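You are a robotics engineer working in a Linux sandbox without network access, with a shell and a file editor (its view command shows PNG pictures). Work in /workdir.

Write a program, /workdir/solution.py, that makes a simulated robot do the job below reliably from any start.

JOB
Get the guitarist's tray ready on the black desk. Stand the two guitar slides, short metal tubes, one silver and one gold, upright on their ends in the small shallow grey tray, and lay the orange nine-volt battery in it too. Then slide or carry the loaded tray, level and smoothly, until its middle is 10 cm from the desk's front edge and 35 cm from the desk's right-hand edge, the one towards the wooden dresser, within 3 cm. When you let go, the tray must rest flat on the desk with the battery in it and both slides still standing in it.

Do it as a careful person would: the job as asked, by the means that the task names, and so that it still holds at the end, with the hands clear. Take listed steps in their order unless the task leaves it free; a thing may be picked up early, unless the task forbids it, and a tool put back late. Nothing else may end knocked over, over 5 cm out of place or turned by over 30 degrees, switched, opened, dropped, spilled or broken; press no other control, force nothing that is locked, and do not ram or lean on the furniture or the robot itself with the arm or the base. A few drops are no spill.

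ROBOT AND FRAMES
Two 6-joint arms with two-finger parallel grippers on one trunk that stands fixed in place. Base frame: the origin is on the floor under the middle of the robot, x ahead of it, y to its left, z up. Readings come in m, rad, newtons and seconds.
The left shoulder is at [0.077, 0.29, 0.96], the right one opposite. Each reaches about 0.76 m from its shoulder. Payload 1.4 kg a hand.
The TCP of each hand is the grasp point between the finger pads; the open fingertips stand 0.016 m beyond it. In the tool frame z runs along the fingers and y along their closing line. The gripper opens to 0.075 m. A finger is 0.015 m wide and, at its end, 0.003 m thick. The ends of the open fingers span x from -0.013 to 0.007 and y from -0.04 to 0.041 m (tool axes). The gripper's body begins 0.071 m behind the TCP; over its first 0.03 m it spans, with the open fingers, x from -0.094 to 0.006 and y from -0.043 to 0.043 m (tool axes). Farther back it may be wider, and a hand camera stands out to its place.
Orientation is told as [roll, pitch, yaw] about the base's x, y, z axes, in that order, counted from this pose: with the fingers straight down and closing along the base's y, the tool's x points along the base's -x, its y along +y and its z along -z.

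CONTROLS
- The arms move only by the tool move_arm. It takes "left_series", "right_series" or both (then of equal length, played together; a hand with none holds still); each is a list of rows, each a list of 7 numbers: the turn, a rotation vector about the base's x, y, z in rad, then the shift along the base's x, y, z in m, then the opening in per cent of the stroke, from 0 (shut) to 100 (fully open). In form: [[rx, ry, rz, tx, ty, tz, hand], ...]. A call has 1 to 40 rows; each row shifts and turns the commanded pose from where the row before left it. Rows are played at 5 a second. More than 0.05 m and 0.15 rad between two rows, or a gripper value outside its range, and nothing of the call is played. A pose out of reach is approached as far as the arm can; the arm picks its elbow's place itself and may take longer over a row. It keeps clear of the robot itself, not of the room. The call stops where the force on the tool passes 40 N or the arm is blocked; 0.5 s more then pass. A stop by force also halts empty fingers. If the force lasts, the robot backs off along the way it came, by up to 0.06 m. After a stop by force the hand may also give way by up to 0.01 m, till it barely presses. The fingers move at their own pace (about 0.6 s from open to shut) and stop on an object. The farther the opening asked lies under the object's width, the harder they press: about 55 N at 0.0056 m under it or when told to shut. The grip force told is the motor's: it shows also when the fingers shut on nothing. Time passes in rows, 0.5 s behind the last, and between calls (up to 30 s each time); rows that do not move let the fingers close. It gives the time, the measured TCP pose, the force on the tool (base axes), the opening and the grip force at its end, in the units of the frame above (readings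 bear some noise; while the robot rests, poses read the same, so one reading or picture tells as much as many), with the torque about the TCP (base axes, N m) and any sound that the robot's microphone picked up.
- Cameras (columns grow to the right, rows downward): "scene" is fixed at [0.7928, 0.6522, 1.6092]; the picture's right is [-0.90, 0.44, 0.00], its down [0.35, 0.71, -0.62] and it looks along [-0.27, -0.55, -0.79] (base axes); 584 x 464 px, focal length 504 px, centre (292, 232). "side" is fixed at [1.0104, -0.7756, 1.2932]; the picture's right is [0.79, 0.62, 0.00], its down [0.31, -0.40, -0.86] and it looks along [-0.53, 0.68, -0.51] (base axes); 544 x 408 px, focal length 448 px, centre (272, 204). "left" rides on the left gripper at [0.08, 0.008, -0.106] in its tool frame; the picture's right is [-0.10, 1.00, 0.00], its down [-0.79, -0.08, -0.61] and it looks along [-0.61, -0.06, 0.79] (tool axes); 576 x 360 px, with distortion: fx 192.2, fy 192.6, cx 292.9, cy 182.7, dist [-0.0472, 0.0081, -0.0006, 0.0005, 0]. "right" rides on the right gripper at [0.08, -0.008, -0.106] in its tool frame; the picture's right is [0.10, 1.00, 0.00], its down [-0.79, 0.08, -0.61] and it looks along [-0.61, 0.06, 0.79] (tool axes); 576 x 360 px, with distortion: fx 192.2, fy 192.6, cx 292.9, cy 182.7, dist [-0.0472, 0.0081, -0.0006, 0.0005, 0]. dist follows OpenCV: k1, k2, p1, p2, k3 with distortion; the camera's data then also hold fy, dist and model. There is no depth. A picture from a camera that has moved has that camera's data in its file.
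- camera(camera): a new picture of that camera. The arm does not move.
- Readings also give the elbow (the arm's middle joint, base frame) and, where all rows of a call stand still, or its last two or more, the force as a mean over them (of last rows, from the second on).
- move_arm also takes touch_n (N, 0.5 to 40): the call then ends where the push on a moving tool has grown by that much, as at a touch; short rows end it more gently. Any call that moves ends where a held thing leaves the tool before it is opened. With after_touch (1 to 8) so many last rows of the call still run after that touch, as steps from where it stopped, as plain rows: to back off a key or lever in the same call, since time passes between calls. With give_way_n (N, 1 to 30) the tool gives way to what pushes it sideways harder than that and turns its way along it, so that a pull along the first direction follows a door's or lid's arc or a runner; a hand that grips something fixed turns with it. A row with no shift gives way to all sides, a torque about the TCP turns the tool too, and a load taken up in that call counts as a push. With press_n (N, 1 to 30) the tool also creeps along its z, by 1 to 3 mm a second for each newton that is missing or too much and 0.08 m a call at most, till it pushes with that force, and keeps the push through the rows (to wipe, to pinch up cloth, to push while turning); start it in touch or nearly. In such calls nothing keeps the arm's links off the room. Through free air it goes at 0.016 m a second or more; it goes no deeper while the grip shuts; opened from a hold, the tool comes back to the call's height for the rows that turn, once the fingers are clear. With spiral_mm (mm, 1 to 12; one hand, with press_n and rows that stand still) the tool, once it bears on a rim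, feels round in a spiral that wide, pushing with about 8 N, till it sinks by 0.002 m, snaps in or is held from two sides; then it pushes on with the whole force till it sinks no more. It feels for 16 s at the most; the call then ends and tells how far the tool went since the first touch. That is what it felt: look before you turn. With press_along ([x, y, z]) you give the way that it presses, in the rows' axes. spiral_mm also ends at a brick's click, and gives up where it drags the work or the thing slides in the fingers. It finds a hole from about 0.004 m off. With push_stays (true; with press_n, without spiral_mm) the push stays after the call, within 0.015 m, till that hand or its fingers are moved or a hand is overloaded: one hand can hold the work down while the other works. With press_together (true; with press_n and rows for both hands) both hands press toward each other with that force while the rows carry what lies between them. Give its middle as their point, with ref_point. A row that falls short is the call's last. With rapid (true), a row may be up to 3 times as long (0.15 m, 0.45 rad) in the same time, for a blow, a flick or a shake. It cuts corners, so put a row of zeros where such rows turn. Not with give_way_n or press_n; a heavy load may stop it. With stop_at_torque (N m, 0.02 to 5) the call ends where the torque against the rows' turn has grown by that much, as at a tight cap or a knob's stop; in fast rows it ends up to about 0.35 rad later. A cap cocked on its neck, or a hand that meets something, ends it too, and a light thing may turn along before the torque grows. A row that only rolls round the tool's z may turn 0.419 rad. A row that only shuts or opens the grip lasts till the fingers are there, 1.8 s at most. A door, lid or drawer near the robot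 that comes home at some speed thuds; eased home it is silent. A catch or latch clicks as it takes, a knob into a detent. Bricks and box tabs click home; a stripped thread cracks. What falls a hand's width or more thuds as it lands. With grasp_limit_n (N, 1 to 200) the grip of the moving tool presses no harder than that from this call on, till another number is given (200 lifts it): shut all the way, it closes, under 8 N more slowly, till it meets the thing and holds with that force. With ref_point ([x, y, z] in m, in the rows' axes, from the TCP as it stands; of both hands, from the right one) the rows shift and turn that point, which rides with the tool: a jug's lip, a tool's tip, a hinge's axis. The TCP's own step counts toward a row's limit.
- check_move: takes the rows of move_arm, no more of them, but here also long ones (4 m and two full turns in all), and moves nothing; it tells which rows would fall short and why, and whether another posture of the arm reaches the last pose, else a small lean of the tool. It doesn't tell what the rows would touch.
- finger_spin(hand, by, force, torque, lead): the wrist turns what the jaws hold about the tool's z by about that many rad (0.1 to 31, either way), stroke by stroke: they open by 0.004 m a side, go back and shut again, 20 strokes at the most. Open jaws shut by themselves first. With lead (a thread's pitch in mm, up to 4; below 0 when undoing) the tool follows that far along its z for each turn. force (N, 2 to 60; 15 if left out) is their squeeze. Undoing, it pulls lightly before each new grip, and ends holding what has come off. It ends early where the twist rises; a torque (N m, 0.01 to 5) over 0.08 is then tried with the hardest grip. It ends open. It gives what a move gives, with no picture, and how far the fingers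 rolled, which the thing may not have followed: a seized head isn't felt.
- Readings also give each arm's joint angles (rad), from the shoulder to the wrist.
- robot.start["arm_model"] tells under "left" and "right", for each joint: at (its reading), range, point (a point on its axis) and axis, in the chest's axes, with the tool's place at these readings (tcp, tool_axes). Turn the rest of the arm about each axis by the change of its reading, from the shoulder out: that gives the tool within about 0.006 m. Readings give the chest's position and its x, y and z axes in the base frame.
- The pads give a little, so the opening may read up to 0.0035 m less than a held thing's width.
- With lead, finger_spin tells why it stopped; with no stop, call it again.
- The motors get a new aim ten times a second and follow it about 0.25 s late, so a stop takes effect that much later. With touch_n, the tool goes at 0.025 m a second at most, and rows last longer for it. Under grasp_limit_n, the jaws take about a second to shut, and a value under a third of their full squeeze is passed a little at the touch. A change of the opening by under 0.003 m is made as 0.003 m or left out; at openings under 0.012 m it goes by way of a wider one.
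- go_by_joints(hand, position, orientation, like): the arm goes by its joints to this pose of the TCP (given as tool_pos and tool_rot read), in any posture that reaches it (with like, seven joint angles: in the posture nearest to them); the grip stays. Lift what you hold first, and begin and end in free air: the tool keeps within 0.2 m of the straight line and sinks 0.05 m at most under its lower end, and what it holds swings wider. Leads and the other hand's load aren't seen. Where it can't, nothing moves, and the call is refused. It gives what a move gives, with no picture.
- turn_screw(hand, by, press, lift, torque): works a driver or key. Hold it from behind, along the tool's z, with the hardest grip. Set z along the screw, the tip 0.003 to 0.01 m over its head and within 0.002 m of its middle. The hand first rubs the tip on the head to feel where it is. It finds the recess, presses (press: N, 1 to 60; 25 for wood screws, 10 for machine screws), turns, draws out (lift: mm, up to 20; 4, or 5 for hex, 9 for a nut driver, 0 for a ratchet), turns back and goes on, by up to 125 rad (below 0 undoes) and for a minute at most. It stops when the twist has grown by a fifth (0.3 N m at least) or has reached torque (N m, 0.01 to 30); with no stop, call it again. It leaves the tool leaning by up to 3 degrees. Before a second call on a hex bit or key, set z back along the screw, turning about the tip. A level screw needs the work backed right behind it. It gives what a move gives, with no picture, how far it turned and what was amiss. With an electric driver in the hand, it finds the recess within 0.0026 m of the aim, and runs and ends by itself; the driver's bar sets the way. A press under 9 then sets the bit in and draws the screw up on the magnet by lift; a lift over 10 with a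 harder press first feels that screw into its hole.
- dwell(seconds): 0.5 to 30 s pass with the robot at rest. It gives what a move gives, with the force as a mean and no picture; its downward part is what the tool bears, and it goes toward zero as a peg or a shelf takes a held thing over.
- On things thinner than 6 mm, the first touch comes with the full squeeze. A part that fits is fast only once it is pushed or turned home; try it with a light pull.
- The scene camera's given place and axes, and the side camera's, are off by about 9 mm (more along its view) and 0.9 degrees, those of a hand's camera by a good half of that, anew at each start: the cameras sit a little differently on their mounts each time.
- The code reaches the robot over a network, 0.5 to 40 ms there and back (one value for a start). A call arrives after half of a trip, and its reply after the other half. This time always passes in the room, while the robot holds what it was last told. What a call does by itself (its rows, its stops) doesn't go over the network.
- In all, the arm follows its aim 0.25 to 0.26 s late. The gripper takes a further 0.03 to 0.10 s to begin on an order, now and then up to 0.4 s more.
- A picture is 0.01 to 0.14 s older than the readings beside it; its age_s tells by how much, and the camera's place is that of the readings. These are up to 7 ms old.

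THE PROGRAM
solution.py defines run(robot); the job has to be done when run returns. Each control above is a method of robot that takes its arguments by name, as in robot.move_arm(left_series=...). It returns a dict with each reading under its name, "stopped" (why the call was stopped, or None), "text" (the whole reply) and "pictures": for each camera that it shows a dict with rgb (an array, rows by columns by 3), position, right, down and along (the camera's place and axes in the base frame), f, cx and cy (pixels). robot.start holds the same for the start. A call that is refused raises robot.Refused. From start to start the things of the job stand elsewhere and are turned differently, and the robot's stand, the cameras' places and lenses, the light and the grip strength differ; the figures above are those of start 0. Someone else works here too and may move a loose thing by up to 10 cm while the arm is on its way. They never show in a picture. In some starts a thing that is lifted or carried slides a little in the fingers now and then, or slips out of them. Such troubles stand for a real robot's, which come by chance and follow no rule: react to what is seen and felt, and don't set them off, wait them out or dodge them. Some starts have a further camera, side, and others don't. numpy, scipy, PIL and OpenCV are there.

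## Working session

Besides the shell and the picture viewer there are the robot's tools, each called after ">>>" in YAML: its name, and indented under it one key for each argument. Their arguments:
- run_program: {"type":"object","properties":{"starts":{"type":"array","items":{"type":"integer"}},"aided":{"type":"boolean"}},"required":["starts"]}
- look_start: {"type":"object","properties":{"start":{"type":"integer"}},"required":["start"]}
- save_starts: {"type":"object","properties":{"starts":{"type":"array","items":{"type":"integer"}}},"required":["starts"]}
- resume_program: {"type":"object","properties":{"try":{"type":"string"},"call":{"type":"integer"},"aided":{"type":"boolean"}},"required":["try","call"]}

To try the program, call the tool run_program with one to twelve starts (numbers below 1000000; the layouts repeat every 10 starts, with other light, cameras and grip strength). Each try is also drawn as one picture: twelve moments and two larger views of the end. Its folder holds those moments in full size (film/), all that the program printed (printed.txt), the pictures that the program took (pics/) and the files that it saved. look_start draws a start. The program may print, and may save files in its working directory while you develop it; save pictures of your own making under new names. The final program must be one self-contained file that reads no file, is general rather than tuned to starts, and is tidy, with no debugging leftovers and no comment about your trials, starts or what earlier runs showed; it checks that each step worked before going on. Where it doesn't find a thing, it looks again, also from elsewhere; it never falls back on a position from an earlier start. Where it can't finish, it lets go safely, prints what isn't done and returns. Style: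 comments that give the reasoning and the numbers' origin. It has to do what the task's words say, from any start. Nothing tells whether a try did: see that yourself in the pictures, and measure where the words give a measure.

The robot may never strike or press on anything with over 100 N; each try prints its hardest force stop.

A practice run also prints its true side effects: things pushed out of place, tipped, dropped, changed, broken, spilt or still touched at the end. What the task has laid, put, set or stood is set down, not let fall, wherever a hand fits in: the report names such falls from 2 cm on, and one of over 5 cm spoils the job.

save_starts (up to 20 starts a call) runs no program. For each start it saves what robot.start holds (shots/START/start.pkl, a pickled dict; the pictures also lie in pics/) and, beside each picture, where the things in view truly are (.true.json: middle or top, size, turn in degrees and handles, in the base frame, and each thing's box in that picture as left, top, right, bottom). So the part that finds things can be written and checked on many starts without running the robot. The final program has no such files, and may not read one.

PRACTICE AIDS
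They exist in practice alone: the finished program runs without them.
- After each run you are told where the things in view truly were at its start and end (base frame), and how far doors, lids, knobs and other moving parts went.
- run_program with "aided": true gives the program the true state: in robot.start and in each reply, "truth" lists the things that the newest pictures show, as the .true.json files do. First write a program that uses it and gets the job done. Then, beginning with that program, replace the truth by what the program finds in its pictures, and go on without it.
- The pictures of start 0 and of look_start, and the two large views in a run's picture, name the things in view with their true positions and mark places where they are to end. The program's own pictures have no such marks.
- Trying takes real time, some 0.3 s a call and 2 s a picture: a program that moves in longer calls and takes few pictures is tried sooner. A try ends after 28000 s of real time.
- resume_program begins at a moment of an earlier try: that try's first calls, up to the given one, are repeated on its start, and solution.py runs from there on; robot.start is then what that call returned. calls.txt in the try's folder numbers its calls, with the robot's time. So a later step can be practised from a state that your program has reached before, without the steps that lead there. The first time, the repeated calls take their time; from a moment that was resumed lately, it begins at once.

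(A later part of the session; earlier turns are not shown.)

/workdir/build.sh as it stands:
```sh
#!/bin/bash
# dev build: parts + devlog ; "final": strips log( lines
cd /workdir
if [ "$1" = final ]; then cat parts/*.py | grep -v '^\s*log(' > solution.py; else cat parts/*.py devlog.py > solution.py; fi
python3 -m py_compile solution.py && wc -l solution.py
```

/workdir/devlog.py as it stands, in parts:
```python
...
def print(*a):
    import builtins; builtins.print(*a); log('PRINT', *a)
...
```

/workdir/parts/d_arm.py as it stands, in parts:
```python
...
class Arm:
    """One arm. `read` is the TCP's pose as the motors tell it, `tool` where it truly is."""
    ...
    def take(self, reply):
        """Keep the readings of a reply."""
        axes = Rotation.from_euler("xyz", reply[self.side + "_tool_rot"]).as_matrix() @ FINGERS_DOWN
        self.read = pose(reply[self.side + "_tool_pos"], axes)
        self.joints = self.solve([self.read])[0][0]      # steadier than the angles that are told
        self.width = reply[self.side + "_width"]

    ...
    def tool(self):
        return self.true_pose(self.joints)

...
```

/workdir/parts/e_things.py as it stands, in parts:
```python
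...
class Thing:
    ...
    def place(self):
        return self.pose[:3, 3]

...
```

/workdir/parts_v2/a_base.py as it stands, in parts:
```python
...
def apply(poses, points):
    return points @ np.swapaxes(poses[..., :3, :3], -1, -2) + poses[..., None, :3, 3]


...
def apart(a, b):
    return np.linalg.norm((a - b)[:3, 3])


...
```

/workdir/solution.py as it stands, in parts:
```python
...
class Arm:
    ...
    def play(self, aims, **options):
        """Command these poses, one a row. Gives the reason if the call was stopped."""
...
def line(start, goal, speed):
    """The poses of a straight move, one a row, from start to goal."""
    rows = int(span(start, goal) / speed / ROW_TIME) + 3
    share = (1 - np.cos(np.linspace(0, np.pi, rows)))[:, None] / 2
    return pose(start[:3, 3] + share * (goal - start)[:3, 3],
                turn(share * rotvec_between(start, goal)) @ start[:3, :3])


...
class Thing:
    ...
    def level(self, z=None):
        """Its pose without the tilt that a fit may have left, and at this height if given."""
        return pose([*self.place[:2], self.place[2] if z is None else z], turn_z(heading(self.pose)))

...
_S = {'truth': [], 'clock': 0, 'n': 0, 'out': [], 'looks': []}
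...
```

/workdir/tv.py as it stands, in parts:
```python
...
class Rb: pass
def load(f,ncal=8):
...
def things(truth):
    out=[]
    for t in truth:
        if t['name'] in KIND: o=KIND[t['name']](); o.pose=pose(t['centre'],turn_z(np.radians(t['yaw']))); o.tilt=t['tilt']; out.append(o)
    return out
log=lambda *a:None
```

>>> run_program:
  starts: [106,101,109,116,126,110]
  aided: true

```text
start 106: the program ran to its end; ended at 246 s after 162 calls; force stops 0; side effects: none; picture: runs/013_start106/film.png
truly, at the start (base frame, m): guitar slide middle [0.521, 0.082, 0.785], turned -55.0 degrees; cell tray middle [0.511, -0.131, 0.767], turned -90.0 degrees; guitar slide middle [0.506, 0.157, 0.785], turned 15.0 degrees; nine volt battery middle [0.443, 0.262, 0.768], turned -54.0 degrees; desk top top [0.495, -0.015, 0.76], turned -90.0 degrees; click fader middle [0.655, -0.091, 0.802], slid to -0.0 (shut 0.0, open 0.1); fader controller rewind button middle [0.668, -0.156, 0.799], slid to -0.0 (shut 0.0, open 0.002); fader controller play button middle [0.661, -0.189, 0.798], slid to -0.0 (shut 0.0, open 0.002); acoustic guitar low e tuning peg middle [0.26, -0.494, 1.045], turned to 0.0 degrees (shut -720.0, open 720.0); fader controller record button middle [0.672, -0.221, 0.799], slid to -0.0 (shut 0.0, open 0.002); acoustic guitar a string tuning peg middle [0.269, -0.499, 1.084], turned to 0.0 degrees (shut -720.0, open 720.0); desk pull-out board middle [0.64, 0.0, 0.717], slid to 0.0 (shut 0.0, open 0.26); bass fader middle [0.698, -0.016, 0.807], slid to 0.045 (shut 0.0, open 0.1); acoustic guitar d string tuning peg middle [0.279, -0.503, 1.124], turned to 0.0 degrees (shut -720.0, open 720.0); fader controller stop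 button middle [0.707, -0.175, 0.803], slid to -0.0 (shut 0.0, open 0.002); echo fader middle [0.714, -0.064, 0.808], slid to 0.06 (shut 0.0, open 0.1)
truly, at the end (base frame, m): guitar slide middle [0.52, -0.266, 0.789], turned -56.0 degrees; cell tray middle [0.508, -0.23, 0.767], turned -89.0 degrees; guitar slide middle [0.494, -0.251, 0.789], turned -13.0 degrees; nine volt battery middle [0.514, -0.207, 0.772], turned -25.0 degrees; desk top top [0.495, -0.015, 0.76], turned -90.0 degrees; acoustic guitar low e tuning peg middle [0.26, -0.494, 1.045], turned to 0.0 degrees (shut -720.0, open 720.0); acoustic guitar a string tuning peg middle [0.269, -0.499, 1.084], turned to 0.0 degrees (shut -720.0, open 720.0); acoustic guitar d string tuning peg middle [0.279, -0.503, 1.124], turned to 0.0 degrees (shut -720.0, open 720.0); acoustic guitar high e tuning peg middle [0.216, -0.599, 1.044], turned to -0.0 degrees (shut -720.0, open 720.0); fader controller play button middle [0.661, -0.189, 0.798], slid to -0.0 (shut 0.0, open 0.002); fader controller record button middle [0.672, -0.221, 0.799], slid to -0.0 (shut 0.0, open 0.002); fader controller rewind button middle [0.668, -0.156, 0.799], slid to -0.0 (shut 0.0, open 0.002); click fader middle [0.655, -0.091, 0.802], slid to -0.0 (shut 0.0, open 0.1); fader controller marker button middle [0.708, -0.212, 0.803], slid to -0.0 (shut 0.0, open 0.002); fader controller stop button middle [0.707, -0.175, 0.803], slid to -0.0 (shut 0.0, open 0.002); fader controller new button middle [0.69, 0.087, 0.802], slid to -0.0 (shut 0.0, open 0.002)
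truly, parts that move: click fader slides from 0 (shut) to 100 (open) mm: -0 at the start, -0 to -0 on the way, -0 at the end; fader controller rewind button slides from 0 (shut) to 2 (open) mm: -0 at the start, -0 to -0 on the way, -0 at the end; fader controller play button slides from 0 (shut) to 2 (open) mm: -0 at the start, -0 to -0 on the way, -0 at the end; acoustic guitar low e tuning peg turns from -720 (shut) to 720 (open) degrees: 0 at the start, 0 to 0 on the way, 0 at the end; fader controller record button slides from 0 (shut) to 2 (open) mm: -0 at the start, -0 to -0 on the way, -0 at the end; acoustic guitar a string tuning peg turns from -720 (shut) to 720 (open) degrees: 0 at the start, 0 to 0 on the way, 0 at the end; desk pull-out board slides from 0 (shut) to 260 (open) mm: 0 at the start, 0 to 0 on the way, 0 at the end; bass fader slides from 0 (shut) to 100 (open) mm: 45 at the start, 45 to 45 on the way, 45 at the end
Done: the loaded tray stands 0.6 cm from its place.
cpu 31.8

start 101: the program ran to its end; ended at 237 s after 149 calls; force stops 0; side effects: none; picture: runs/013_start101/film.png
truly, at the start (base frame, m): guitar slide middle [0.507, 0.071, 0.785], turned 50.0 degrees; cell tray middle [0.518, -0.138, 0.767], turned -90.0 degrees; guitar slide middle [0.503, 0.128, 0.785], turned -109.0 degrees; nine volt battery middle [0.5, 0.299, 0.768], turned -145.0 degrees; desk top top [0.495, -0.065, 0.76], turned -90.0 degrees; click fader middle [0.655, -0.141, 0.802], slid to -0.0 (shut 0.0, open 0.1); fader controller rewind button middle [0.668, -0.206, 0.799], slid to -0.0 (shut 0.0, open 0.002); fader controller play button middle [0.661, -0.239, 0.798], slid to -0.0 (shut 0.0, open 0.002); acoustic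 guitar low e tuning peg middle [0.26, -0.544, 1.045], turned to 0.0 degrees (shut -720.0, open 720.0); fader controller new button middle [0.69, 0.037, 0.802], slid to -0.0 (shut 0.0, open 0.002); bass fader middle [0.698, -0.066, 0.807], slid to 0.045 (shut 0.0, open 0.1); desk pull-out board middle [0.64, -0.05, 0.717], slid to 0.0 (shut 0.0, open 0.26); fader controller record button middle [0.672, -0.271, 0.799], slid to -0.0 (shut 0.0, open 0.002); acoustic guitar a string tuning peg middle [0.269, -0.549, 1.084], turned to 0.0 degrees (shut -720.0, open 720.0); keys fader middle [0.702, -0.041, 0.807], slid to 0.05 (shut 0.0, open 0.1); echo fader middle [0.714, -0.114, 0.808], slid to 0.06 (shut 0.0, open 0.1)
truly, at the end (base frame, m): guitar slide middle [0.524, -0.317, 0.789], turned 52.0 degrees; cell tray middle [0.509, -0.28, 0.767], turned -89.0 degrees; guitar slide middle [0.494, -0.303, 0.789], turned -134.0 degrees; nine volt battery middle [0.508, -0.252, 0.772], turned 141.0 degrees; desk top top [0.495, -0.065, 0.76], turned -90.0 degrees; acoustic guitar low e tuning peg middle [0.26, -0.544, 1.045], turned to 0.0 degrees (shut -720.0, open 720.0); acoustic guitar a string tuning peg middle [0.269, -0.549, 1.084], turned to 0.0 degrees (shut -720.0, open 720.0); acoustic guitar d string tuning peg middle [0.279, -0.553, 1.124], turned to 0.0 degrees (shut -720.0, open 720.0); fader controller play button middle [0.661, -0.239, 0.798], slid to -0.0 (shut 0.0, open 0.002); fader controller record button middle [0.672, -0.271, 0.799], slid to -0.0 (shut 0.0, open 0.002); fader controller rewind button middle [0.668, -0.206, 0.799], slid to -0.0 (shut 0.0, open 0.002); click fader middle [0.655, -0.141, 0.802], slid to -0.0 (shut 0.0, open 0.1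); acoustic guitar high e tuning peg middle [0.216, -0.649, 1.044], turned to -0.0 degrees (shut -720.0, open 720.0); fader controller marker button middle [0.708, -0.262, 0.803], slid to -0.0 (shut 0.0, open 0.002); fader controller stop button middle [0.707, -0.225, 0.803], slid to -0.0 (shut 0.0, open 0.002); acoustic guitar b string tuning peg middle [0.225, -0.653, 1.084], turned to -0.0 degrees (shut -720.0, open 720.0)
truly, parts that move: click fader slides from 0 (shut) to 100 (open) mm: -0 at the start, -0 to -0 on the way, -0 at the end; fader controller rewind button slides from 0 (shut) to 2 (open) mm: -0 at the start, -0 to -0 on the way, -0 at the end; fader controller play button slides from 0 (shut) to 2 (open) mm: -0 at the start, -0 to -0 on the way, -0 at the end; acoustic guitar low e tuning peg turns from -720 (shut) to 720 (open) degrees: 0 at the start, 0 to 0 on the way, 0 at the end; fader controller new button slides from 0 (shut) to 2 (open) mm: -0 at the start, -0 to -0 on the way, -0 at the end; bass fader slides from 0 (shut) to 100 (open) mm: 45 at the start, 45 to 45 on the way, 45 at the end; desk pull-out board slides from 0 (shut) to 260 (open) mm: 0 at the start, 0 to 0 on the way, 0 at the end; fader controller record button slides from 0 (shut) to 2 (open) mm: -0 at the start, -0 to -0 on the way, -0 at the end
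Done: the loaded tray stands 0.3 cm from its place.
cpu 34.4

start 109: the program ran to its end; ended at 266 s after 177 calls; force stops 0; side effects: none; picture: runs/013_start109/film.png
truly, at the start (base frame, m): guitar slide middle [0.5, 0.053, 0.785], turned 64.0 degrees; cell tray middle [0.516, -0.131, 0.767], turned -90.0 degrees; guitar slide middle [0.505, 0.144, 0.785], turned 75.0 degrees; nine volt battery middle [0.47, 0.252, 0.768], turned 49.0 degrees; desk top top [0.495, -0.015, 0.76], turned -90.0 degrees; acoustic guitar low e tuning peg middle [0.26, -0.494, 1.045], turned to 0.0 degrees (shut -720.0, open 720.0); acoustic guitar a string tuning peg middle [0.269, -0.499, 1.084], turned to 0.0 degrees (shut -720.0, open 720.0); acoustic guitar d string tuning peg middle [0.279, -0.503, 1.124], turned to 0.0 degrees (shut -720.0, open 720.0); click fader middle [0.655, -0.091, 0.802], slid to -0.0 (shut 0.0, open 0.1)
truly, at the end (base frame, m): guitar slide middle [0.522, -0.269, 0.789], turned 69.0 degrees; cell tray middle [0.508, -0.233, 0.767], turned -89.0 degrees; guitar slide middle [0.494, -0.252, 0.789], turned 55.0 degrees; nine volt battery middle [0.516, -0.21, 0.772], turned -23.0 degrees; desk top top [0.495, -0.015, 0.76], turned -90.0 degrees; acoustic guitar low e tuning peg middle [0.26, -0.494, 1.045], turned to 0.0 degrees (shut -720.0, open 720.0); acoustic guitar a string tuning peg middle [0.269, -0.499, 1.084], turned to 0.0 degrees (shut -720.0, open 720.0); acoustic guitar d string tuning peg middle [0.279, -0.503, 1.124], turned to 0.0 degrees (shut -720.0, open 720.0); acoustic guitar high e tuning peg middle [0.216, -0.599, 1.044], turned to -0.0 degrees (shut -720.0, open 720.0); acoustic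 guitar b string tuning peg middle [0.225, -0.603, 1.084], turned to -0.0 degrees (shut -720.0, open 720.0); fader controller play button middle [0.661, -0.189, 0.798], slid to -0.0 (shut 0.0, open 0.002); fader controller record button middle [0.672, -0.221, 0.799], slid to -0.0 (shut 0.0, open 0.002); acoustic guitar g string tuning peg middle [0.235, -0.608, 1.123], turned to -0.0 degrees (shut -720.0, open 720.0); fader controller rewind button middle [0.668, -0.156, 0.799], slid to -0.0 (shut 0.0, open 0.002); click fader middle [0.655, -0.091, 0.802], slid to -0.0 (shut 0.0, open 0.1); fader controller marker button middle [0.708, -0.212, 0.803], slid to -0.0 (shut 0.0, open 0.002)
truly, parts that move: acoustic guitar low e tuning peg turns from -720 (shut) to 720 (open) degrees: 0 at the start, 0 to 0 on the way, 0 at the end; acoustic guitar a string tuning peg turns from -720 (shut) to 720 (open) degrees: 0 at the start, 0 to 0 on the way, 0 at the end; acoustic guitar d string tuning peg turns from -720 (shut) to 720 (open) degrees: 0 at the start, 0 to 0 on the way, 0 at the end; click fader slides from 0 (shut) to 100 (open) mm: -0 at the start, -0 to -0 on the way, -0 at the end; acoustic guitar high e tuning peg turns from -720 (shut) to 720 (open) degrees: -0 at the start, -0 to -0 on the way, -0 at the end; acoustic guitar b string tuning peg turns from -720 (shut) to 720 (open) degrees: -0 at the start, -0 to -0 on the way, -0 at the end; fader controller play button slides from 0 (shut) to 2 (open) mm: -0 at the start, -0 to -0 on the way, -0 at the end; acoustic guitar g string tuning peg turns from -720 (shut) to 720 (open) degrees: -0 at the start, -0 to -0 on the way, -0 at the end
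the left arm was stopped: stopped in row 14 (left hand): the held thing left the tool; the commanded pose is now the measured one
Done: the loaded tray stands 0.1 cm from its place.
cpu 33.7

start 116: the program ran to its end; ended at 273 s after 174 calls; force stops 0; side effects: none; picture: runs/013_start116/film.png
truly, at the start (base frame, m): guitar slide middle [0.521, 0.082, 0.785], turned -55.0 degrees; cell tray middle [0.511, -0.131, 0.767], turned -90.0 degrees; guitar slide middle [0.506, 0.157, 0.785], turned 15.0 degrees; nine volt battery middle [0.443, 0.262, 0.768], turned -54.0 degrees; desk top top [0.495, -0.015, 0.76], turned -90.0 degrees; fader controller new button middle [0.69, 0.087, 0.802], slid to -0.0 (shut 0.0, open 0.002); acoustic guitar low e tuning peg middle [0.26, -0.494, 1.045], turned to 0.0 degrees (shut -720.0, open 720.0); click fader middle [0.655, -0.091, 0.802], slid to -0.0 (shut 0.0, open 0.1); acoustic guitar a string tuning peg middle [0.269, -0.499, 1.084], turned to 0.0 degrees (shut -720.0, open 720.0); desk pull-out board middle [0.64, 0.0, 0.717], slid to 0.0 (shut 0.0, open 0.26)
truly, at the end (base frame, m): guitar slide middle [0.521, -0.269, 0.789], turned -56.0 degrees; cell tray middle [0.507, -0.232, 0.767], turned -90.0 degrees; guitar slide middle [0.492, -0.255, 0.789], turned -9.0 degrees; nine volt battery middle [0.514, -0.22, 0.772], turned -48.0 degrees; desk top top [0.495, -0.015, 0.76], turned -90.0 degrees; acoustic guitar low e tuning peg middle [0.26, -0.494, 1.045], turned to 0.0 degrees (shut -720.0, open 720.0); acoustic guitar a string tuning peg middle [0.269, -0.499, 1.084], turned to 0.0 degrees (shut -720.0, open 720.0); acoustic guitar d string tuning peg middle [0.279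, -0.503, 1.124], turned to 0.0 degrees (shut -720.0, open 720.0); fader controller play button middle [0.661, -0.189, 0.798], slid to -0.0 (shut 0.0, open 0.002); fader controller record button middle [0.672, -0.221, 0.799], slid to -0.0 (shut 0.0, open 0.002); fader controller rewind button middle [0.668, -0.156, 0.799], slid to -0.0 (shut 0.0, open 0.002); click fader middle [0.655, -0.091, 0.802], slid to -0.0 (shut 0.0, open 0.1); fader controller marker button middle [0.708, -0.212, 0.803], slid to -0.0 (shut 0.0, open 0.002); fader controller stop button middle [0.707, -0.175, 0.803], slid to -0.0 (shut 0.0, open 0.002); computer mouse middle [0.695, -0.432, 0.777], turned -82.0 degrees; fader controller new button middle [0.69, 0.087, 0.802], slid to -0.0 (shut 0.0, open 0.002)
truly, parts that move: fader controller new button slides from 0 (shut) to 2 (open) mm: -0 at the start, -0 to -0 on the way, -0 at the end; acoustic guitar low e tuning peg turns from -720 (shut) to 720 (open) degrees: 0 at the start, 0 to 0 on the way, 0 at the end; click fader slides from 0 (shut) to 100 (open) mm: -0 at the start, -0 to -0 on the way, -0 at the end; acoustic guitar a string tuning peg turns from -720 (shut) to 720 (open) degrees: 0 at the start, 0 to 0 on the way, 0 at the end; desk pull-out board slides from 0 (shut) to 260 (open) mm: 0 at the start, 0 to 0 on the way, 0 at the end; acoustic guitar d string tuning peg turns from -720 (shut) to 720 (open) degrees: 0 at the start, 0 to 0 on the way, 0 at the end; fader controller play button slides from 0 (shut) to 2 (open) mm: -0 at the start, -0 to -0 on the way, -0 at the end; fader controller record button slides from 0 (shut) to 2 (open) mm: -0 at the start, -0 to -0 on the way, -0 at the end
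the left arm was stopped: stopped in row 34 (left hand): the held thing left the tool; the commanded pose is now the measured one
Done: the loaded tray stands 0.2 cm from its place.
cpu 32.9

start 126: the program ran to its end; ended at 295 s after 206 calls; force stops 0; side effects: none; picture: runs/013_start126/film.png
truly, at the start (base frame, m): guitar slide middle [0.521, 0.082, 0.785], turned -55.0 degrees; cell tray middle [0.511, -0.131, 0.767], turned -90.0 degrees; guitar slide middle [0.506, 0.157, 0.785], turned 15.0 degrees; nine volt battery middle [0.443, 0.262, 0.768], turned -54.0 degrees; desk top top [0.495, -0.015, 0.76], turned -90.0 degrees; acoustic guitar low e tuning peg middle [0.26, -0.494, 1.045], turned to 0.0 degrees (shut -720.0, open 720.0); click fader middle [0.655, -0.091, 0.802], slid to -0.0 (shut 0.0, open 0.1); acoustic guitar a string tuning peg middle [0.269, -0.499, 1.084], turned to 0.0 degrees (shut -720.0, open 720.0); fader controller play button middle [0.661, -0.189, 0.798], slid to -0.0 (shut 0.0, open 0.002); fader controller rewind button middle [0.668, -0.156, 0.799], slid to -0.0 (shut 0.0, open 0.002); fader controller record button middle [0.672, -0.221, 0.799], slid to -0.0 (shut 0.0, open 0.002); fader controller new button middle [0.69, 0.087, 0.802], slid to -0.0 (shut 0.0, open 0.002); desk pull-out board middle [0.64, 0.0, 0.717], slid to 0.0 (shut 0.0, open 0.26); fader controller stop button middle [0.707, -0.175, 0.803], slid to -0.0 (shut 0.0, open 0.002); bass fader middle [0.698, -0.016, 0.807], slid to 0.045 (shut 0.0, open 0.1); echo fader middle [0.714, -0.064, 0.808], slid to 0.06 (shut 0.0, open 0.1)
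truly, at the end (base frame, m): guitar slide middle [0.518, -0.272, 0.789], turned -64.0 degrees; cell tray middle [0.505, -0.231, 0.767], turned -89.0 degrees; guitar slide middle [0.494, -0.255, 0.789], turned -9.0 degrees; nine volt battery middle [0.506, -0.206, 0.772], turned -35.0 degrees; desk top top [0.495, -0.015, 0.76], turned -90.0 degrees; acoustic guitar low e tuning peg middle [0.26, -0.494, 1.045], turned to 0.0 degrees (shut -720.0, open 720.0); acoustic guitar a string tuning peg middle [0.269, -0.499, 1.084], turned to 0.0 degrees (shut -720.0, open 720.0); fader controller play button middle [0.661, -0.189, 0.798], slid to -0.0 (shut 0.0, open 0.002); fader controller record button middle [0.672, -0.221, 0.799], slid to -0.0 (shut 0.0, open 0.002); fader controller rewind button middle [0.668, -0.156, 0.799], slid to -0.0 (shut 0.0, open 0.002); click fader middle [0.655, -0.091, 0.802], slid to -0.0 (shut 0.0, open 0.1); fader controller marker button middle [0.708, -0.212, 0.803], slid to -0.0 (shut 0.0, open 0.002); fader controller stop button middle [0.707, -0.175, 0.803], slid to -0.0 (shut 0.0, open 0.002); computer mouse middle [0.695, -0.432, 0.777], turned -82.0 degrees; fader controller new button middle [0.69, 0.087, 0.802], slid to -0.0 (shut 0.0, open 0.002); laptop space bar middle [0.74, 0.386, 0.799], slid to -0.0 (shut 0.0, open 0.002)
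truly, parts that move: acoustic guitar low e tuning peg turns from -720 (shut) to 720 (open) degrees: 0 at the start, 0 to 0 on the way, 0 at the end; click fader slides from 0 (shut) to 100 (open) mm: -0 at the start, -0 to -0 on the way, -0 at the end; acoustic guitar a string tuning peg turns from -720 (shut) to 720 (open) degrees: 0 at the start, 0 to 0 on the way, 0 at the end; fader controller play button slides from 0 (shut) to 2 (open) mm: -0 at the start, -0 to -0 on the way, -0 at the end; fader controller rewind button slides from 0 (shut) to 2 (open) mm: -0 at the start, -0 to -0 on the way, -0 at the end; fader controller record button slides from 0 (shut) to 2 (open) mm: -0 at the start, -0 to -0 on the way, -0 at the end; fader controller new button slides from 0 (shut) to 2 (open) mm: -0 at the start, -0 to -0 on the way, -0 at the end; desk pull-out board slides from 0 (shut) to 260 (open) mm: 0 at the start, 0 to 0 on the way, 0 at the end
the slide has slid in the fingers
the slide has slid in the fingers
Done: the loaded tray stands 0.3 cm from its place.
cpu 36.1

start 110: the program ran to its end; ended at 256 s after 180 calls; force stops 0; side effects: none; picture: runs/013_start110/film.png
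truly, at the start (base frame, m): guitar slide middle [0.576, 0.049, 0.785], turned -177.0 degrees; cell tray middle [0.563, -0.114, 0.767], turned -90.0 degrees; guitar slide middle [0.558, 0.172, 0.785], turned -59.0 degrees; nine volt battery middle [0.559, 0.114, 0.768], turned 97.0 degrees; desk top top [0.545, -0.015, 0.76], turned -90.0 degrees; click fader middle [0.705, -0.09, 0.802], slid to -0.0 (shut 0.0, open 0.1); fader controller play button middle [0.711, -0.189, 0.798], slid to -0.0 (shut 0.0, open 0.002)
truly, at the end (base frame, m): guitar slide middle [0.576, -0.263, 0.789], turned -176.0 degrees; cell tray middle [0.556, -0.231, 0.767], turned -89.0 degrees; guitar slide middle [0.54, -0.252, 0.789], turned -89.0 degrees; nine volt battery middle [0.563, -0.214, 0.772], turned 145.0 degrees; desk top top [0.545, -0.015, 0.76], turned -90.0 degrees; fader controller play button middle [0.711, -0.189, 0.798], slid to -0.0 (shut 0.0, open 0.002); fader controller record button middle [0.722, -0.221, 0.799], slid to -0.0 (shut 0.0, open 0.002); fader controller rewind button middle [0.718, -0.156, 0.799], slid to -0.0 (shut 0.0, open 0.002); click fader middle [0.705, -0.09, 0.802], slid to -0.0 (shut 0.0, open 0.1)
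truly, parts that move: click fader slides from 0 (shut) to 100 (open) mm: -0 at the start, -0 to -0 on the way, -0 at the end; fader controller play button slides from 0 (shut) to 2 (open) mm: -0 at the start, -0 to -0 on the way, -0 at the end; fader controller record button slides from 0 (shut) to 2 (open) mm: -0 at the start, -0 to -0 on the way, -0 at the end; fader controller rewind button slides from 0 (shut) to 2 (open) mm: -0 at the start, -0 to -0 on the way, -0 at the end; fader controller new button slides from 0 (shut) to 2 (open) mm: -0 at the start, -0 to -0 on the way, -0 at the end; desk pull-out board slides from 0 (shut) to 260 (open) mm: 0 at the start, 0 to 0 on the way, 0 at the end; fader controller loop button slides from 0 (shut) to 2 (open) mm: -0 at the start, -0 to -0 on the way, -0 at the end; keys fader slides from 0 (shut) to 100 (open) mm: 50 at the start, 50 to 50 on the way, 50 at the end
Done: the loaded tray stands 0.5 cm from its place.
cpu 32.4
```

```bash
cd /workdir && python3 ev.py 013 | sed 's/stopped in row [0-9]* (left hand): //g; s/; the comma[a-z ]*//g' | cut -c1-800; grep -E 'held|PRINT|lower|grip|put |transfer' runs/013_start126/dev.txt | cut -c1-110 | sed -n '8,36p'
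```

```text
013_start101 149 
013_start106 162 
013_start109 177 109 STOP the held thing left the tool; 109 held battery dz -30 tilt 0 z 0.768 w 3.5; [109 170s] > the left arm was stopped: the held thing left the tool
013_start110 180 
013_start116 174 114 STOP the held thing left the tool; 114 held battery dz -29 tilt 0 z 0.768 w 0.0; 115 held battery dz -43 tilt 0 z 0.768 w 0.0; 116 held battery dz -59 tilt 0 z 0.768 w 0.0; [114 178s] > the left arm was stopped: the held thing left the tool
013_start126 206 48 held r slide dz -19 tilt 1 z 0.79 w 23.8; 69 held r slide dz -21 tilt 2 z 0.785 w 23.8; [49 82s] > the slide has slid in the fingers; [71 112s] > the slide has slid in the fingers
[53 86s] lowered [ 0.5 -0.1  1.5]
[60 96s] transfer slide direct 5.3 pick 6.8 put 7.3 right
[68 109s] grip slide(517 80 783|42) err(-2 2 -2) tilt 1 width 23.8
[68 109s] put 7.6 [-39. -12.]
[71 112s] held 1.27 0.69 [ -1.1  -1.4 -18.2] 0.81
[71 112s] PRINT the slide has slid in the fingers
[72 112s] held 1.26 0.69 [-0.1 -0.3  0.2] 1.26
[73 113s] lower [0.6 0.3 0.7]
[75 115s] lowered [-1.2 -1.   1.7]
[82 126s] transfer slide direct 5.3 pick 6.8 put 7.3 right
[92 141s] grip slide(514 76 782|42) err(-3 -0 -3) tilt 1 width 23.8
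[92 141s] put 7.6 [-39. -12.]
[94 143s] held 1.27 0.52 [0.1 0.4 0.4] 1.27
[96 147s] held 1.11 0.52 [-0.5 -1.4  0.4] 1.11
[98 149s] held 0.96 0.52 [-0.3  0.1  0. ] 0.96
[100 152s] held 0.92 0.52 [-0.7 -0.3  1. ] 0.92
[102 153s] held 1.02 0.52 [ 0.2 -0.2  0. ] 1.02
[105 157s] lower [-0.7  0.6  1.8]
[107 159s] lowered [0.4 0.2 1.2]
[112 164s] transfer slide direct 4.6 pick 7.4 put 4.7 right
[122 180s] grip slide(507 156 781|-18) err(1 -0 -4) tilt 0 width 24.1
[122 180s] put 7.6 [-21.  12.]
[124 182s] held 1.35 0.44 [ 0.5 -0.6  1.2] 1.35
[127 189s] held 1.30 0.44 [-0.2  0.1  0. ] 1.30
[130 192s] held 1.14 0.44 [-0.6  0.4 -0.3] 1.14
[133 196s] held 0.70 0.44 [0.9 0.3 0.1] 0.62
[136 198s] held 0.76 0.44 [-1.4  0.3  0.2] 0.76
[138 201s] lower [0.3 1.1 1.2]
[140 203s] lowered [-2.1  1.9 -0.3]
```

```bash
cd /workdir && cat > t23.py <<'E'
from tv import *
rows=[]
for d in sorted(glob.glob('runs/009*')+glob.glob('runs/01[0-9]*')):
    S,lg=pickle.load(open(d+'/log.pkl','rb')); rb=Rb(); rb.start=S; arms={h:Arm(rb,h) for h in('left','right')}
    for h,(m,o) in pickle.load(open(d+'/cal.pkl','rb')).items(): arms[h].mount,arms[h].offsets=m,o
    for n,(name,k,r) in enumerate(lg):
        if 'grasp_limit_n' in k and k['grasp_limit_n']==30 and r.get('truth'):
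            h='left' if 'left_series' in k else 'right'; a=arms[h]; a.take(r); T=[t for t in things(r['truth']) if t.name!='tray']
            if not T: continue
            o=min(T,key=lambda t:apart(t.pose,a.tool)); loc=1e3*apply(np.linalg.inv(a.tool),o.place[None])[0]; z0=o.place[2]-a.tool[2,3]; ev=''; F=[]; dist=0; p=a.tool
            for m,(n2,k2,r2) in enumerate(lg[n+1:]):
                if n2!='move_arm': continue
                if k2[h+'_series'][-1][6]>0: break
                a.take(r2); dist+=apart(p,a.tool); p=a.tool; T=[t for t in things(r2['truth']) if t.name==o.name]; F.append(r2[h+'_grip_force'])
                if not T: continue
                e=min(T,key=lambda t:apart(t.pose,a.tool)).place[2]-a.tool[2,3]-z0
                if e<-.008 and not ev: ev='SLIP move %d dist %.0f dz %.0f F %.0f'%(m,1e3*dist,1e3*e,F[-1])
            rows.append((d[5:],n+1,o.name[0],h[0],loc.round(),round(1e3*r[h+'_width'],1),r[h+'_grip_force'],F[0],ev))
print(len(rows))
for r in rows:
    if r[-1]: print(*r)
for k in 'sb':
    M=np.array([[*r[4],*r[5:8]] for r in rows if r[2]==k and not r[-1]]); print(k,len(M),np.percentile(M,[0,10,50,90,100],axis=0))
E
python3 t23.py
```

```text
113
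009_start5 44 s r [6. 1. 9.] 24.1 27.6 26.8 SLIP move 0 dist 17 dz -15 F 27
011_start19 105 b l [-1.  2.  8.] 25.2 27.9 8.8 SLIP move 0 dist 33 dz -34 F 9
012_start109 73 s l [ 2. -1.  2.] 24.3 27.3 27.0 SLIP move 2 dist 225 dz -26 F 28
012_start109 147 b l [4. 3. 6.] 25.3 25.1 25.2 SLIP move 2 dist 118 dz -29 F 12
013_start109 106 b l [3. 2. 5.] 25.3 28.0 27.1 SLIP move 2 dist 72 dz -31 F 0
013_start116 111 b l [4. 0. 5.] 25.2 29.9 29.5 SLIP move 2 dist 316 dz -29 F 39
013_start126 47 s r [1. 1. 5.] 24.1 29.8 28.5 SLIP move 0 dist 24 dz -19 F 28
013_start126 68 s r [ 0. -2.  4.] 23.8 29.5 27.7 SLIP move 0 dist 21 dz -21 F 28
s 69 [[-3.  -4.   0.  23.4 24.9 25.6]
 [-1.2 -2.   2.  23.7 26.5 26.5]
 [ 1.   0.   5.  24.  28.9 28.9]
 [ 4.   3.   9.  24.3 30.3 30.1]
 [ 7.   4.  12.  24.5 31.8 31.6]]
b 36 [[-2.  -2.   1.  25.1 25.4 25.5]
 [-0.5 -1.   2.5 25.2 25.9 25.9]
 [ 3.   0.   7.  25.3 28.9 29.1]
 [ 6.5  2.   9.  25.6 30.4 30.2]
 [ 9.   3.  11.  47.4 31.1 31.3]]
```

```bash
cd /workdir && cat > fault.py <<'E'

# ---- development only: loosen the grip once where the load crosses the tray's rim ----
_glide = Arm.glide
_F = {'done': False}
def _glide2(self, goal, speed):
    job = _S.get('job')
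    if not _F['done'] and self.load is not None and self.load.name == _KIND and self.load is not job.tray \
            and sum(s.placed for s in job.slides) >= _AFTER:
        off = _OFFS[int(abs(self.robot.start['left_tool_pos'][0]) * 1e4) % len(_OFFS)]
        path = line(self.tool, goal, 0.005)
        loc = apply(np.linalg.inv(job.tray.level()), (path @ np.linalg.inv(self.hold))[:, :3, 3])
        out = (abs(loc[:, :2]) - job.tray.half[:2]).max(1)
        hit = np.nonzero(out < off)[0]
        if len(hit):
            _F['done'] = True
            _glide(self, path[hit[0]], speed)
            log('PRINT FAULT at', round(1e3 * out[hit[0]]))
            self.opening = self.width + 0.005
            self.play([self.aim])
            if _KIND == 'battery': _glide(self, path[min(hit[0] + 8, len(path) - 1)], speed)
            self.opening = 0
            self.play([self.aim])
    _glide(self, goal, speed)
Arm.glide = _glide2
E
cat > fbuild.sh <<'E'
#!/bin/bash
# ./fbuild.sh battery "[0.008,-0.008]" 0
cd /workdir; ./build.sh; echo "_KIND, _OFFS, _AFTER = '$1', $2, $3" >> solution.py; cat fault.py >> solution.py
E
chmod +x fbuild.sh; ./fbuild.sh battery "[0.012, 0.005, -0.006, -0.012]" 0
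```

```text
1318 solution.py
```

>>> run_program:
  starts: [113,123,133,112]
  aided: true

```text
start 113: the program ran to its end; ended at 371 s after 252 calls; force stops 0; side effects: none; picture: runs/014_start113/film.png
truly, at the start (base frame, m): guitar slide middle [0.555, 0.094, 0.785], turned -159.0 degrees; cell tray middle [0.555, -0.005, 0.767], turned -90.0 degrees; guitar slide middle [0.56, 0.214, 0.785], turned -104.0 degrees; nine volt battery middle [0.541, 0.277, 0.768], turned -146.0 degrees; desk top top [0.545, -0.015, 0.76], turned -90.0 degrees; fader controller new button middle [0.74, 0.087, 0.802], slid to -0.0 (shut 0.0, open 0.002); acoustic guitar low e tuning peg middle [0.31, -0.494, 1.045], turned to 0.0 degrees (shut -720.0, open 720.0)
truly, at the end (base frame, m): guitar slide middle [0.526, 0.178, 0.789], turned -172.0 degrees; cell tray middle [0.513, 0.215, 0.767], turned -90.0 degrees; guitar slide middle [0.496, 0.196, 0.789], turned -129.0 degrees; nine volt battery middle [0.52, 0.238, 0.772], turned 96.0 degrees; desk top top [0.545, -0.015, 0.76], turned -90.0 degrees; desk pull-out board middle [0.69, 0.0, 0.717], slid to 0.0 (shut 0.0, open 0.26); fader controller new button middle [0.74, 0.087, 0.802], slid to -0.0 (shut 0.0, open 0.002); fader controller loop button middle [0.769, 0.088, 0.805], slid to -0.0 (shut 0.0, open 0.002); keys fader middle [0.752, 0.009, 0.807], slid to 0.05 (shut 0.0, open 0.1); vocal fader middle [0.77, 0.059, 0.809], slid to 0.07 (shut 0.0, open 0.1); guitar fader middle [0.766, 0.034, 0.809], slid to 0.065 (shut 0.0, open 0.1); bass fader middle [0.748, -0.016, 0.807], slid to 0.045 (shut 0.0, open 0.1); click fader middle [0.705, -0.091, 0.802], slid to -0.0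 (shut 0.0, open 0.1); fader controller save button middle [0.799, 0.089, 0.808], slid to -0.0 (shut 0.0, open 0.002); drums fader middle [0.773, -0.039, 0.809], slid to 0.07 (shut 0.0, open 0.1); echo fader middle [0.764, -0.064, 0.808], slid to 0.06 (shut 0.0, open 0.1)
truly, parts that move: fader controller new button slides from 0 (shut) to 2 (open) mm: -0 at the start, -0 to -0 on the way, -0 at the end; acoustic guitar low e tuning peg turns from -720 (shut) to 720 (open) degrees: 0 at the start, 0 to 0 on the way, 0 at the end; acoustic guitar a string tuning peg turns from -720 (shut) to 720 (open) degrees: 0 at the start, 0 to 0 on the way, 0 at the end; acoustic guitar d string tuning peg turns from -720 (shut) to 720 (open) degrees: 0 at the start, 0 to 0 on the way, 0 at the end; acoustic guitar high e tuning peg turns from -720 (shut) to 720 (open) degrees: -0 at the start, -0 to -0 on the way, -0 at the end; acoustic guitar b string tuning peg turns from -720 (shut) to 720 (open) degrees: -0 at the start, -0 to -0 on the way, -0 at the end; acoustic guitar g string tuning peg turns from -720 (shut) to 720 (open) degrees: -0 at the start, -0 to -0 on the way, -0 at the end; fader controller play button slides from 0 (shut) to 2 (open) mm: -0 at the start, -0 to -0 on the way, -0 at the end
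the battery has slipped from the fingers
the hand does not settle
the right hand is held up by something
the right hand is held up by something
the right hand is held up by something
the right hand is held up by something
the right hand is held up by something
the right hand is held up by something
Not done: the tray is not at its place.
cpu 37.7

start 123: the program ran to its end; ended at 421 s after 277 calls; force stops 0; side effects: none; picture: runs/014_start123/film.png
truly, at the start (base frame, m): guitar slide middle [0.555, 0.094, 0.785], turned -159.0 degrees; cell tray middle [0.555, -0.005, 0.767], turned -90.0 degrees; guitar slide middle [0.56, 0.214, 0.785], turned -104.0 degrees; nine volt battery middle [0.541, 0.277, 0.768], turned -146.0 degrees; desk top top [0.545, -0.015, 0.76], turned -90.0 degrees; acoustic guitar low e tuning peg middle [0.31, -0.494, 1.045], turned to 0.0 degrees (shut -720.0, open 720.0); acoustic guitar a string tuning peg middle [0.319, -0.498, 1.084], turned to 0.0 degrees (shut -720.0, open 720.0)
truly, at the end (base frame, m): guitar slide middle [0.565, -0.266, 0.789], turned -171.0 degrees; cell tray middle [0.552, -0.23, 0.767], turned -90.0 degrees; guitar slide middle [0.538, -0.246, 0.789], turned -128.0 degrees; nine volt battery middle [0.54, -0.184, 0.778], turned 173.0 degrees; desk top top [0.545, -0.015, 0.76], turned -90.0 degrees; acoustic guitar low e tuning peg middle [0.31, -0.494, 1.045], turned to 0.0 degrees (shut -720.0, open 720.0); acoustic guitar a string tuning peg middle [0.319, -0.498, 1.084], turned to 0.0 degrees (shut -720.0, open 720.0); acoustic guitar d string tuning peg middle [0.329, -0.503, 1.124], turned to 0.0 degrees (shut -720.0, open 720.0); acoustic guitar high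 e tuning peg middle [0.266, -0.599, 1.044], turned to -0.0 degrees (shut -720.0, open 720.0); acoustic guitar b string tuning peg middle [0.275, -0.603, 1.084], turned to -0.0 degrees (shut -720.0, open 720.0); fader controller play button middle [0.711, -0.189, 0.798], slid to -0.0 (shut 0.0, open 0.002); fader controller record button middle [0.722, -0.221, 0.799], slid to -0.0 (shut 0.0, open 0.002); fader controller rewind button middle [0.718, -0.156, 0.799], slid to -0.0 (shut 0.0, open 0.002); click fader middle [0.705, -0.09, 0.802], slid to -0.0 (shut 0.0, open 0.1)
truly, parts that move: acoustic guitar low e tuning peg turns from -720 (shut) to 720 (open) degrees: 0 at the start, 0 to 0 on the way, 0 at the end; acoustic guitar a string tuning peg turns from -720 (shut) to 720 (open) degrees: 0 at the start, 0 to 0 on the way, 0 at the end; acoustic guitar d string tuning peg turns from -720 (shut) to 720 (open) degrees: 0 at the start, 0 to 0 on the way, 0 at the end; acoustic guitar high e tuning peg turns from -720 (shut) to 720 (open) degrees: -0 at the start, -0 to -0 on the way, -0 at the end; acoustic guitar b string tuning peg turns from -720 (shut) to 720 (open) degrees: -0 at the start, -0 to -0 on the way, -0 at the end; fader controller play button slides from 0 (shut) to 2 (open) mm: -0 at the start, -0 to -0 on the way, -0 at the end; fader controller record button slides from 0 (shut) to 2 (open) mm: -0 at the start, -0 to -0 on the way, -0 at the end; fader controller rewind button slides from 0 (shut) to 2 (open) mm: -0 at the start, -0 to -0 on the way, -0 at the end
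the battery has slipped from the fingers
the tray is not to be seen
the tray is not to be seen
the tray is not to be seen
the tray is not to be seen
Not done: a battery is not seen in the tray.
cpu 32.6

start 133: the program ran to its end; ended at 213 s after 141 calls; force stops 0; side effects: none; picture: runs/014_start133/film.png
truly, at the start (base frame, m): guitar slide middle [0.555, 0.094, 0.785], turned -159.0 degrees; cell tray middle [0.555, -0.005, 0.767], turned -90.0 degrees; guitar slide middle [0.56, 0.214, 0.785], turned -104.0 degrees; nine volt battery middle [0.541, 0.277, 0.768], turned -146.0 degrees; desk top top [0.545, -0.015, 0.76], turned -90.0 degrees; click fader middle [0.705, -0.091, 0.802], slid to -0.0 (shut 0.0, open 0.1); fader controller play button middle [0.711, -0.189, 0.798], slid to -0.0 (shut 0.0, open 0.002); fader controller rewind button middle [0.718, -0.156, 0.799], slid to -0.0 (shut 0.0, open 0.002)
truly, at the end (base frame, m): guitar slide middle [0.561, -0.264, 0.789], turned -170.0 degrees; cell tray middle [0.546, -0.226, 0.767], turned -89.0 degrees; guitar slide middle [0.532, -0.246, 0.789], turned -121.0 degrees; nine volt battery middle [0.539, -0.183, 0.772], turned 178.0 degrees; desk top top [0.545, -0.015, 0.76], turned -90.0 degrees; fader controller play button middle [0.711, -0.189, 0.798], slid to -0.0 (shut 0.0, open 0.002); fader controller record button middle [0.722, -0.221, 0.799], slid to -0.0 (shut 0.0, open 0.002); fader controller rewind button middle [0.718, -0.156, 0.799], slid to -0.0 (shut 0.0, open 0.002); click fader middle [0.705, -0.091, 0.802], slid to -0.0 (shut 0.0, open 0.1)
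truly, parts that move: click fader slides from 0 (shut) to 100 (open) mm: -0 at the start, -0 to -0 on the way, -0 at the end; fader controller play button slides from 0 (shut) to 2 (open) mm: -0 at the start, -0 to -0 on the way, -0 at the end; fader controller rewind button slides from 0 (shut) to 2 (open) mm: -0 at the start, -0 to -0 on the way, -0 at the end; fader controller record button slides from 0 (shut) to 2 (open) mm: -0 at the start, -0 to -0 on the way, -0 at the end; fader controller new button slides from 0 (shut) to 2 (open) mm: -0 at the start, -0 to -0 on the way, -0 at the end; desk pull-out board slides from 0 (shut) to 260 (open) mm: 0 at the start, 0 to 0 on the way, 0 at the end; fader controller loop button slides from 0 (shut) to 2 (open) mm: -0 at the start, -0 to -0 on the way, -0 at the end; keys fader slides from 0 (shut) to 100 (open) mm: 50 at the start, 50 to 50 on the way, 50 at the end
the battery has slipped from the fingers
Done: the loaded tray stands 1.0 cm from its place.
cpu 27.2

start 112: the program ran to its end; ended at 326 s after 229 calls; force stops 0; side effects: none; picture: runs/014_start112/film.png
truly, at the start (base frame, m): guitar slide middle [0.507, 0.05, 0.785], turned 29.0 degrees; cell tray middle [0.513, -0.18, 0.767], turned -90.0 degrees; guitar slide middle [0.498, 0.122, 0.785], turned 100.0 degrees; nine volt battery middle [0.473, 0.306, 0.768], turned 99.0 degrees; desk top top [0.495, -0.065, 0.76], turned -90.0 degrees; click fader middle [0.655, -0.141, 0.802], slid to -0.0 (shut 0.0, open 0.1); fader controller play button middle [0.661, -0.239, 0.798], slid to -0.0 (shut 0.0, open 0.002); fader controller rewind button middle [0.668, -0.206, 0.799], slid to -0.0 (shut 0.0, open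 0.002); fader controller record button middle [0.672, -0.271, 0.799], slid to -0.0 (shut 0.0, open 0.002); acoustic guitar low e tuning peg middle [0.26, -0.544, 1.045], turned to 0.0 degrees (shut -720.0, open 720.0); acoustic guitar a string tuning peg middle [0.269, -0.549, 1.084], turned to 0.0 degrees (shut -720.0, open 720.0); fader controller stop button middle [0.707, -0.225, 0.803], slid to -0.0 (shut 0.0, open 0.002); fader controller marker button middle [0.708, -0.262, 0.803], slid to -0.0 (shut 0.0, open 0.002); bass fader middle [0.698, -0.066, 0.807], slid to 0.045 (shut 0.0, open 0.1); echo fader middle [0.714, -0.114, 0.808], slid to 0.06 (shut 0.0, open 0.1); acoustic guitar d string tuning peg middle [0.279, -0.553, 1.124], turned to 0.0 degrees (shut -720.0, open 720.0)
truly, at the end (base frame, m): guitar slide middle [0.524, -0.32, 0.789], turned 41.0 degrees; cell tray middle [0.51, -0.283, 0.767], turned -89.0 degrees; guitar slide middle [0.5, -0.302, 0.789], turned 35.0 degrees; nine volt battery middle [0.508, -0.251, 0.772], turned 175.0 degrees; desk top top [0.495, -0.065, 0.76], turned -90.0 degrees; acoustic guitar low e tuning peg middle [0.26, -0.544, 1.045], turned to 0.0 degrees (shut -720.0, open 720.0); acoustic guitar a string tuning peg middle [0.269, -0.549, 1.084], turned to 0.0 degrees (shut -720.0, open 720.0); acoustic guitar d string tuning peg middle [0.279, -0.553, 1.124], turned to 0.0 degrees (shut -720.0, open 720.0); fader controller play button middle [0.661, -0.239, 0.798], slid to -0.0 (shut 0.0, open 0.002); fader controller record button middle [0.672, -0.271, 0.799], slid to -0.0 (shut 0.0, open 0.002); fader controller rewind button middle [0.668, -0.206, 0.799], slid to -0.0 (shut 0.0, open 0.002); click fader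 middle [0.655, -0.141, 0.802], slid to -0.0 (shut 0.0, open 0.1); acoustic guitar high e tuning peg middle [0.216, -0.649, 1.044], turned to -0.0 degrees (shut -720.0, open 720.0); acoustic guitar b string tuning peg middle [0.225, -0.653, 1.084], turned to -0.0 degrees (shut -720.0, open 720.0); fader controller marker button middle [0.708, -0.262, 0.803], slid to -0.0 (shut 0.0, open 0.002); fader controller stop button middle [0.707, -0.225, 0.803], slid to -0.0 (shut 0.0, open 0.002)
truly, parts that move: click fader slides from 0 (shut) to 100 (open) mm: -0 at the start, -0 to -0 on the way, -0 at the end; fader controller play button slides from 0 (shut) to 2 (open) mm: -0 at the start, -0 to -0 on the way, -0 at the end; fader controller rewind button slides from 0 (shut) to 2 (open) mm: -0 at the start, -0 to -0 on the way, -0 at the end; fader controller record button slides from 0 (shut) to 2 (open) mm: -0 at the start, -0 to -0 on the way, -0 at the end; acoustic guitar low e tuning peg turns from -720 (shut) to 720 (open) degrees: 0 at the start, 0 to 0 on the way, 0 at the end; acoustic guitar a string tuning peg turns from -720 (shut) to 720 (open) degrees: 0 at the start, 0 to 0 on the way, 0 at the end; fader controller stop button slides from 0 (shut) to 2 (open) mm: -0 at the start, -0 to -0 on the way, -0 at the end; fader controller marker button slides from 0 (shut) to 2 (open) mm: -0 at the start, -0 to -0 on the way, -0 at the end
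the battery has moved
the battery has slipped from the fingers
the battery has slid in the fingers
the battery has slid in the fingers
Done: the loaded tray stands 0.4 cm from its place.
cpu 36.1
```

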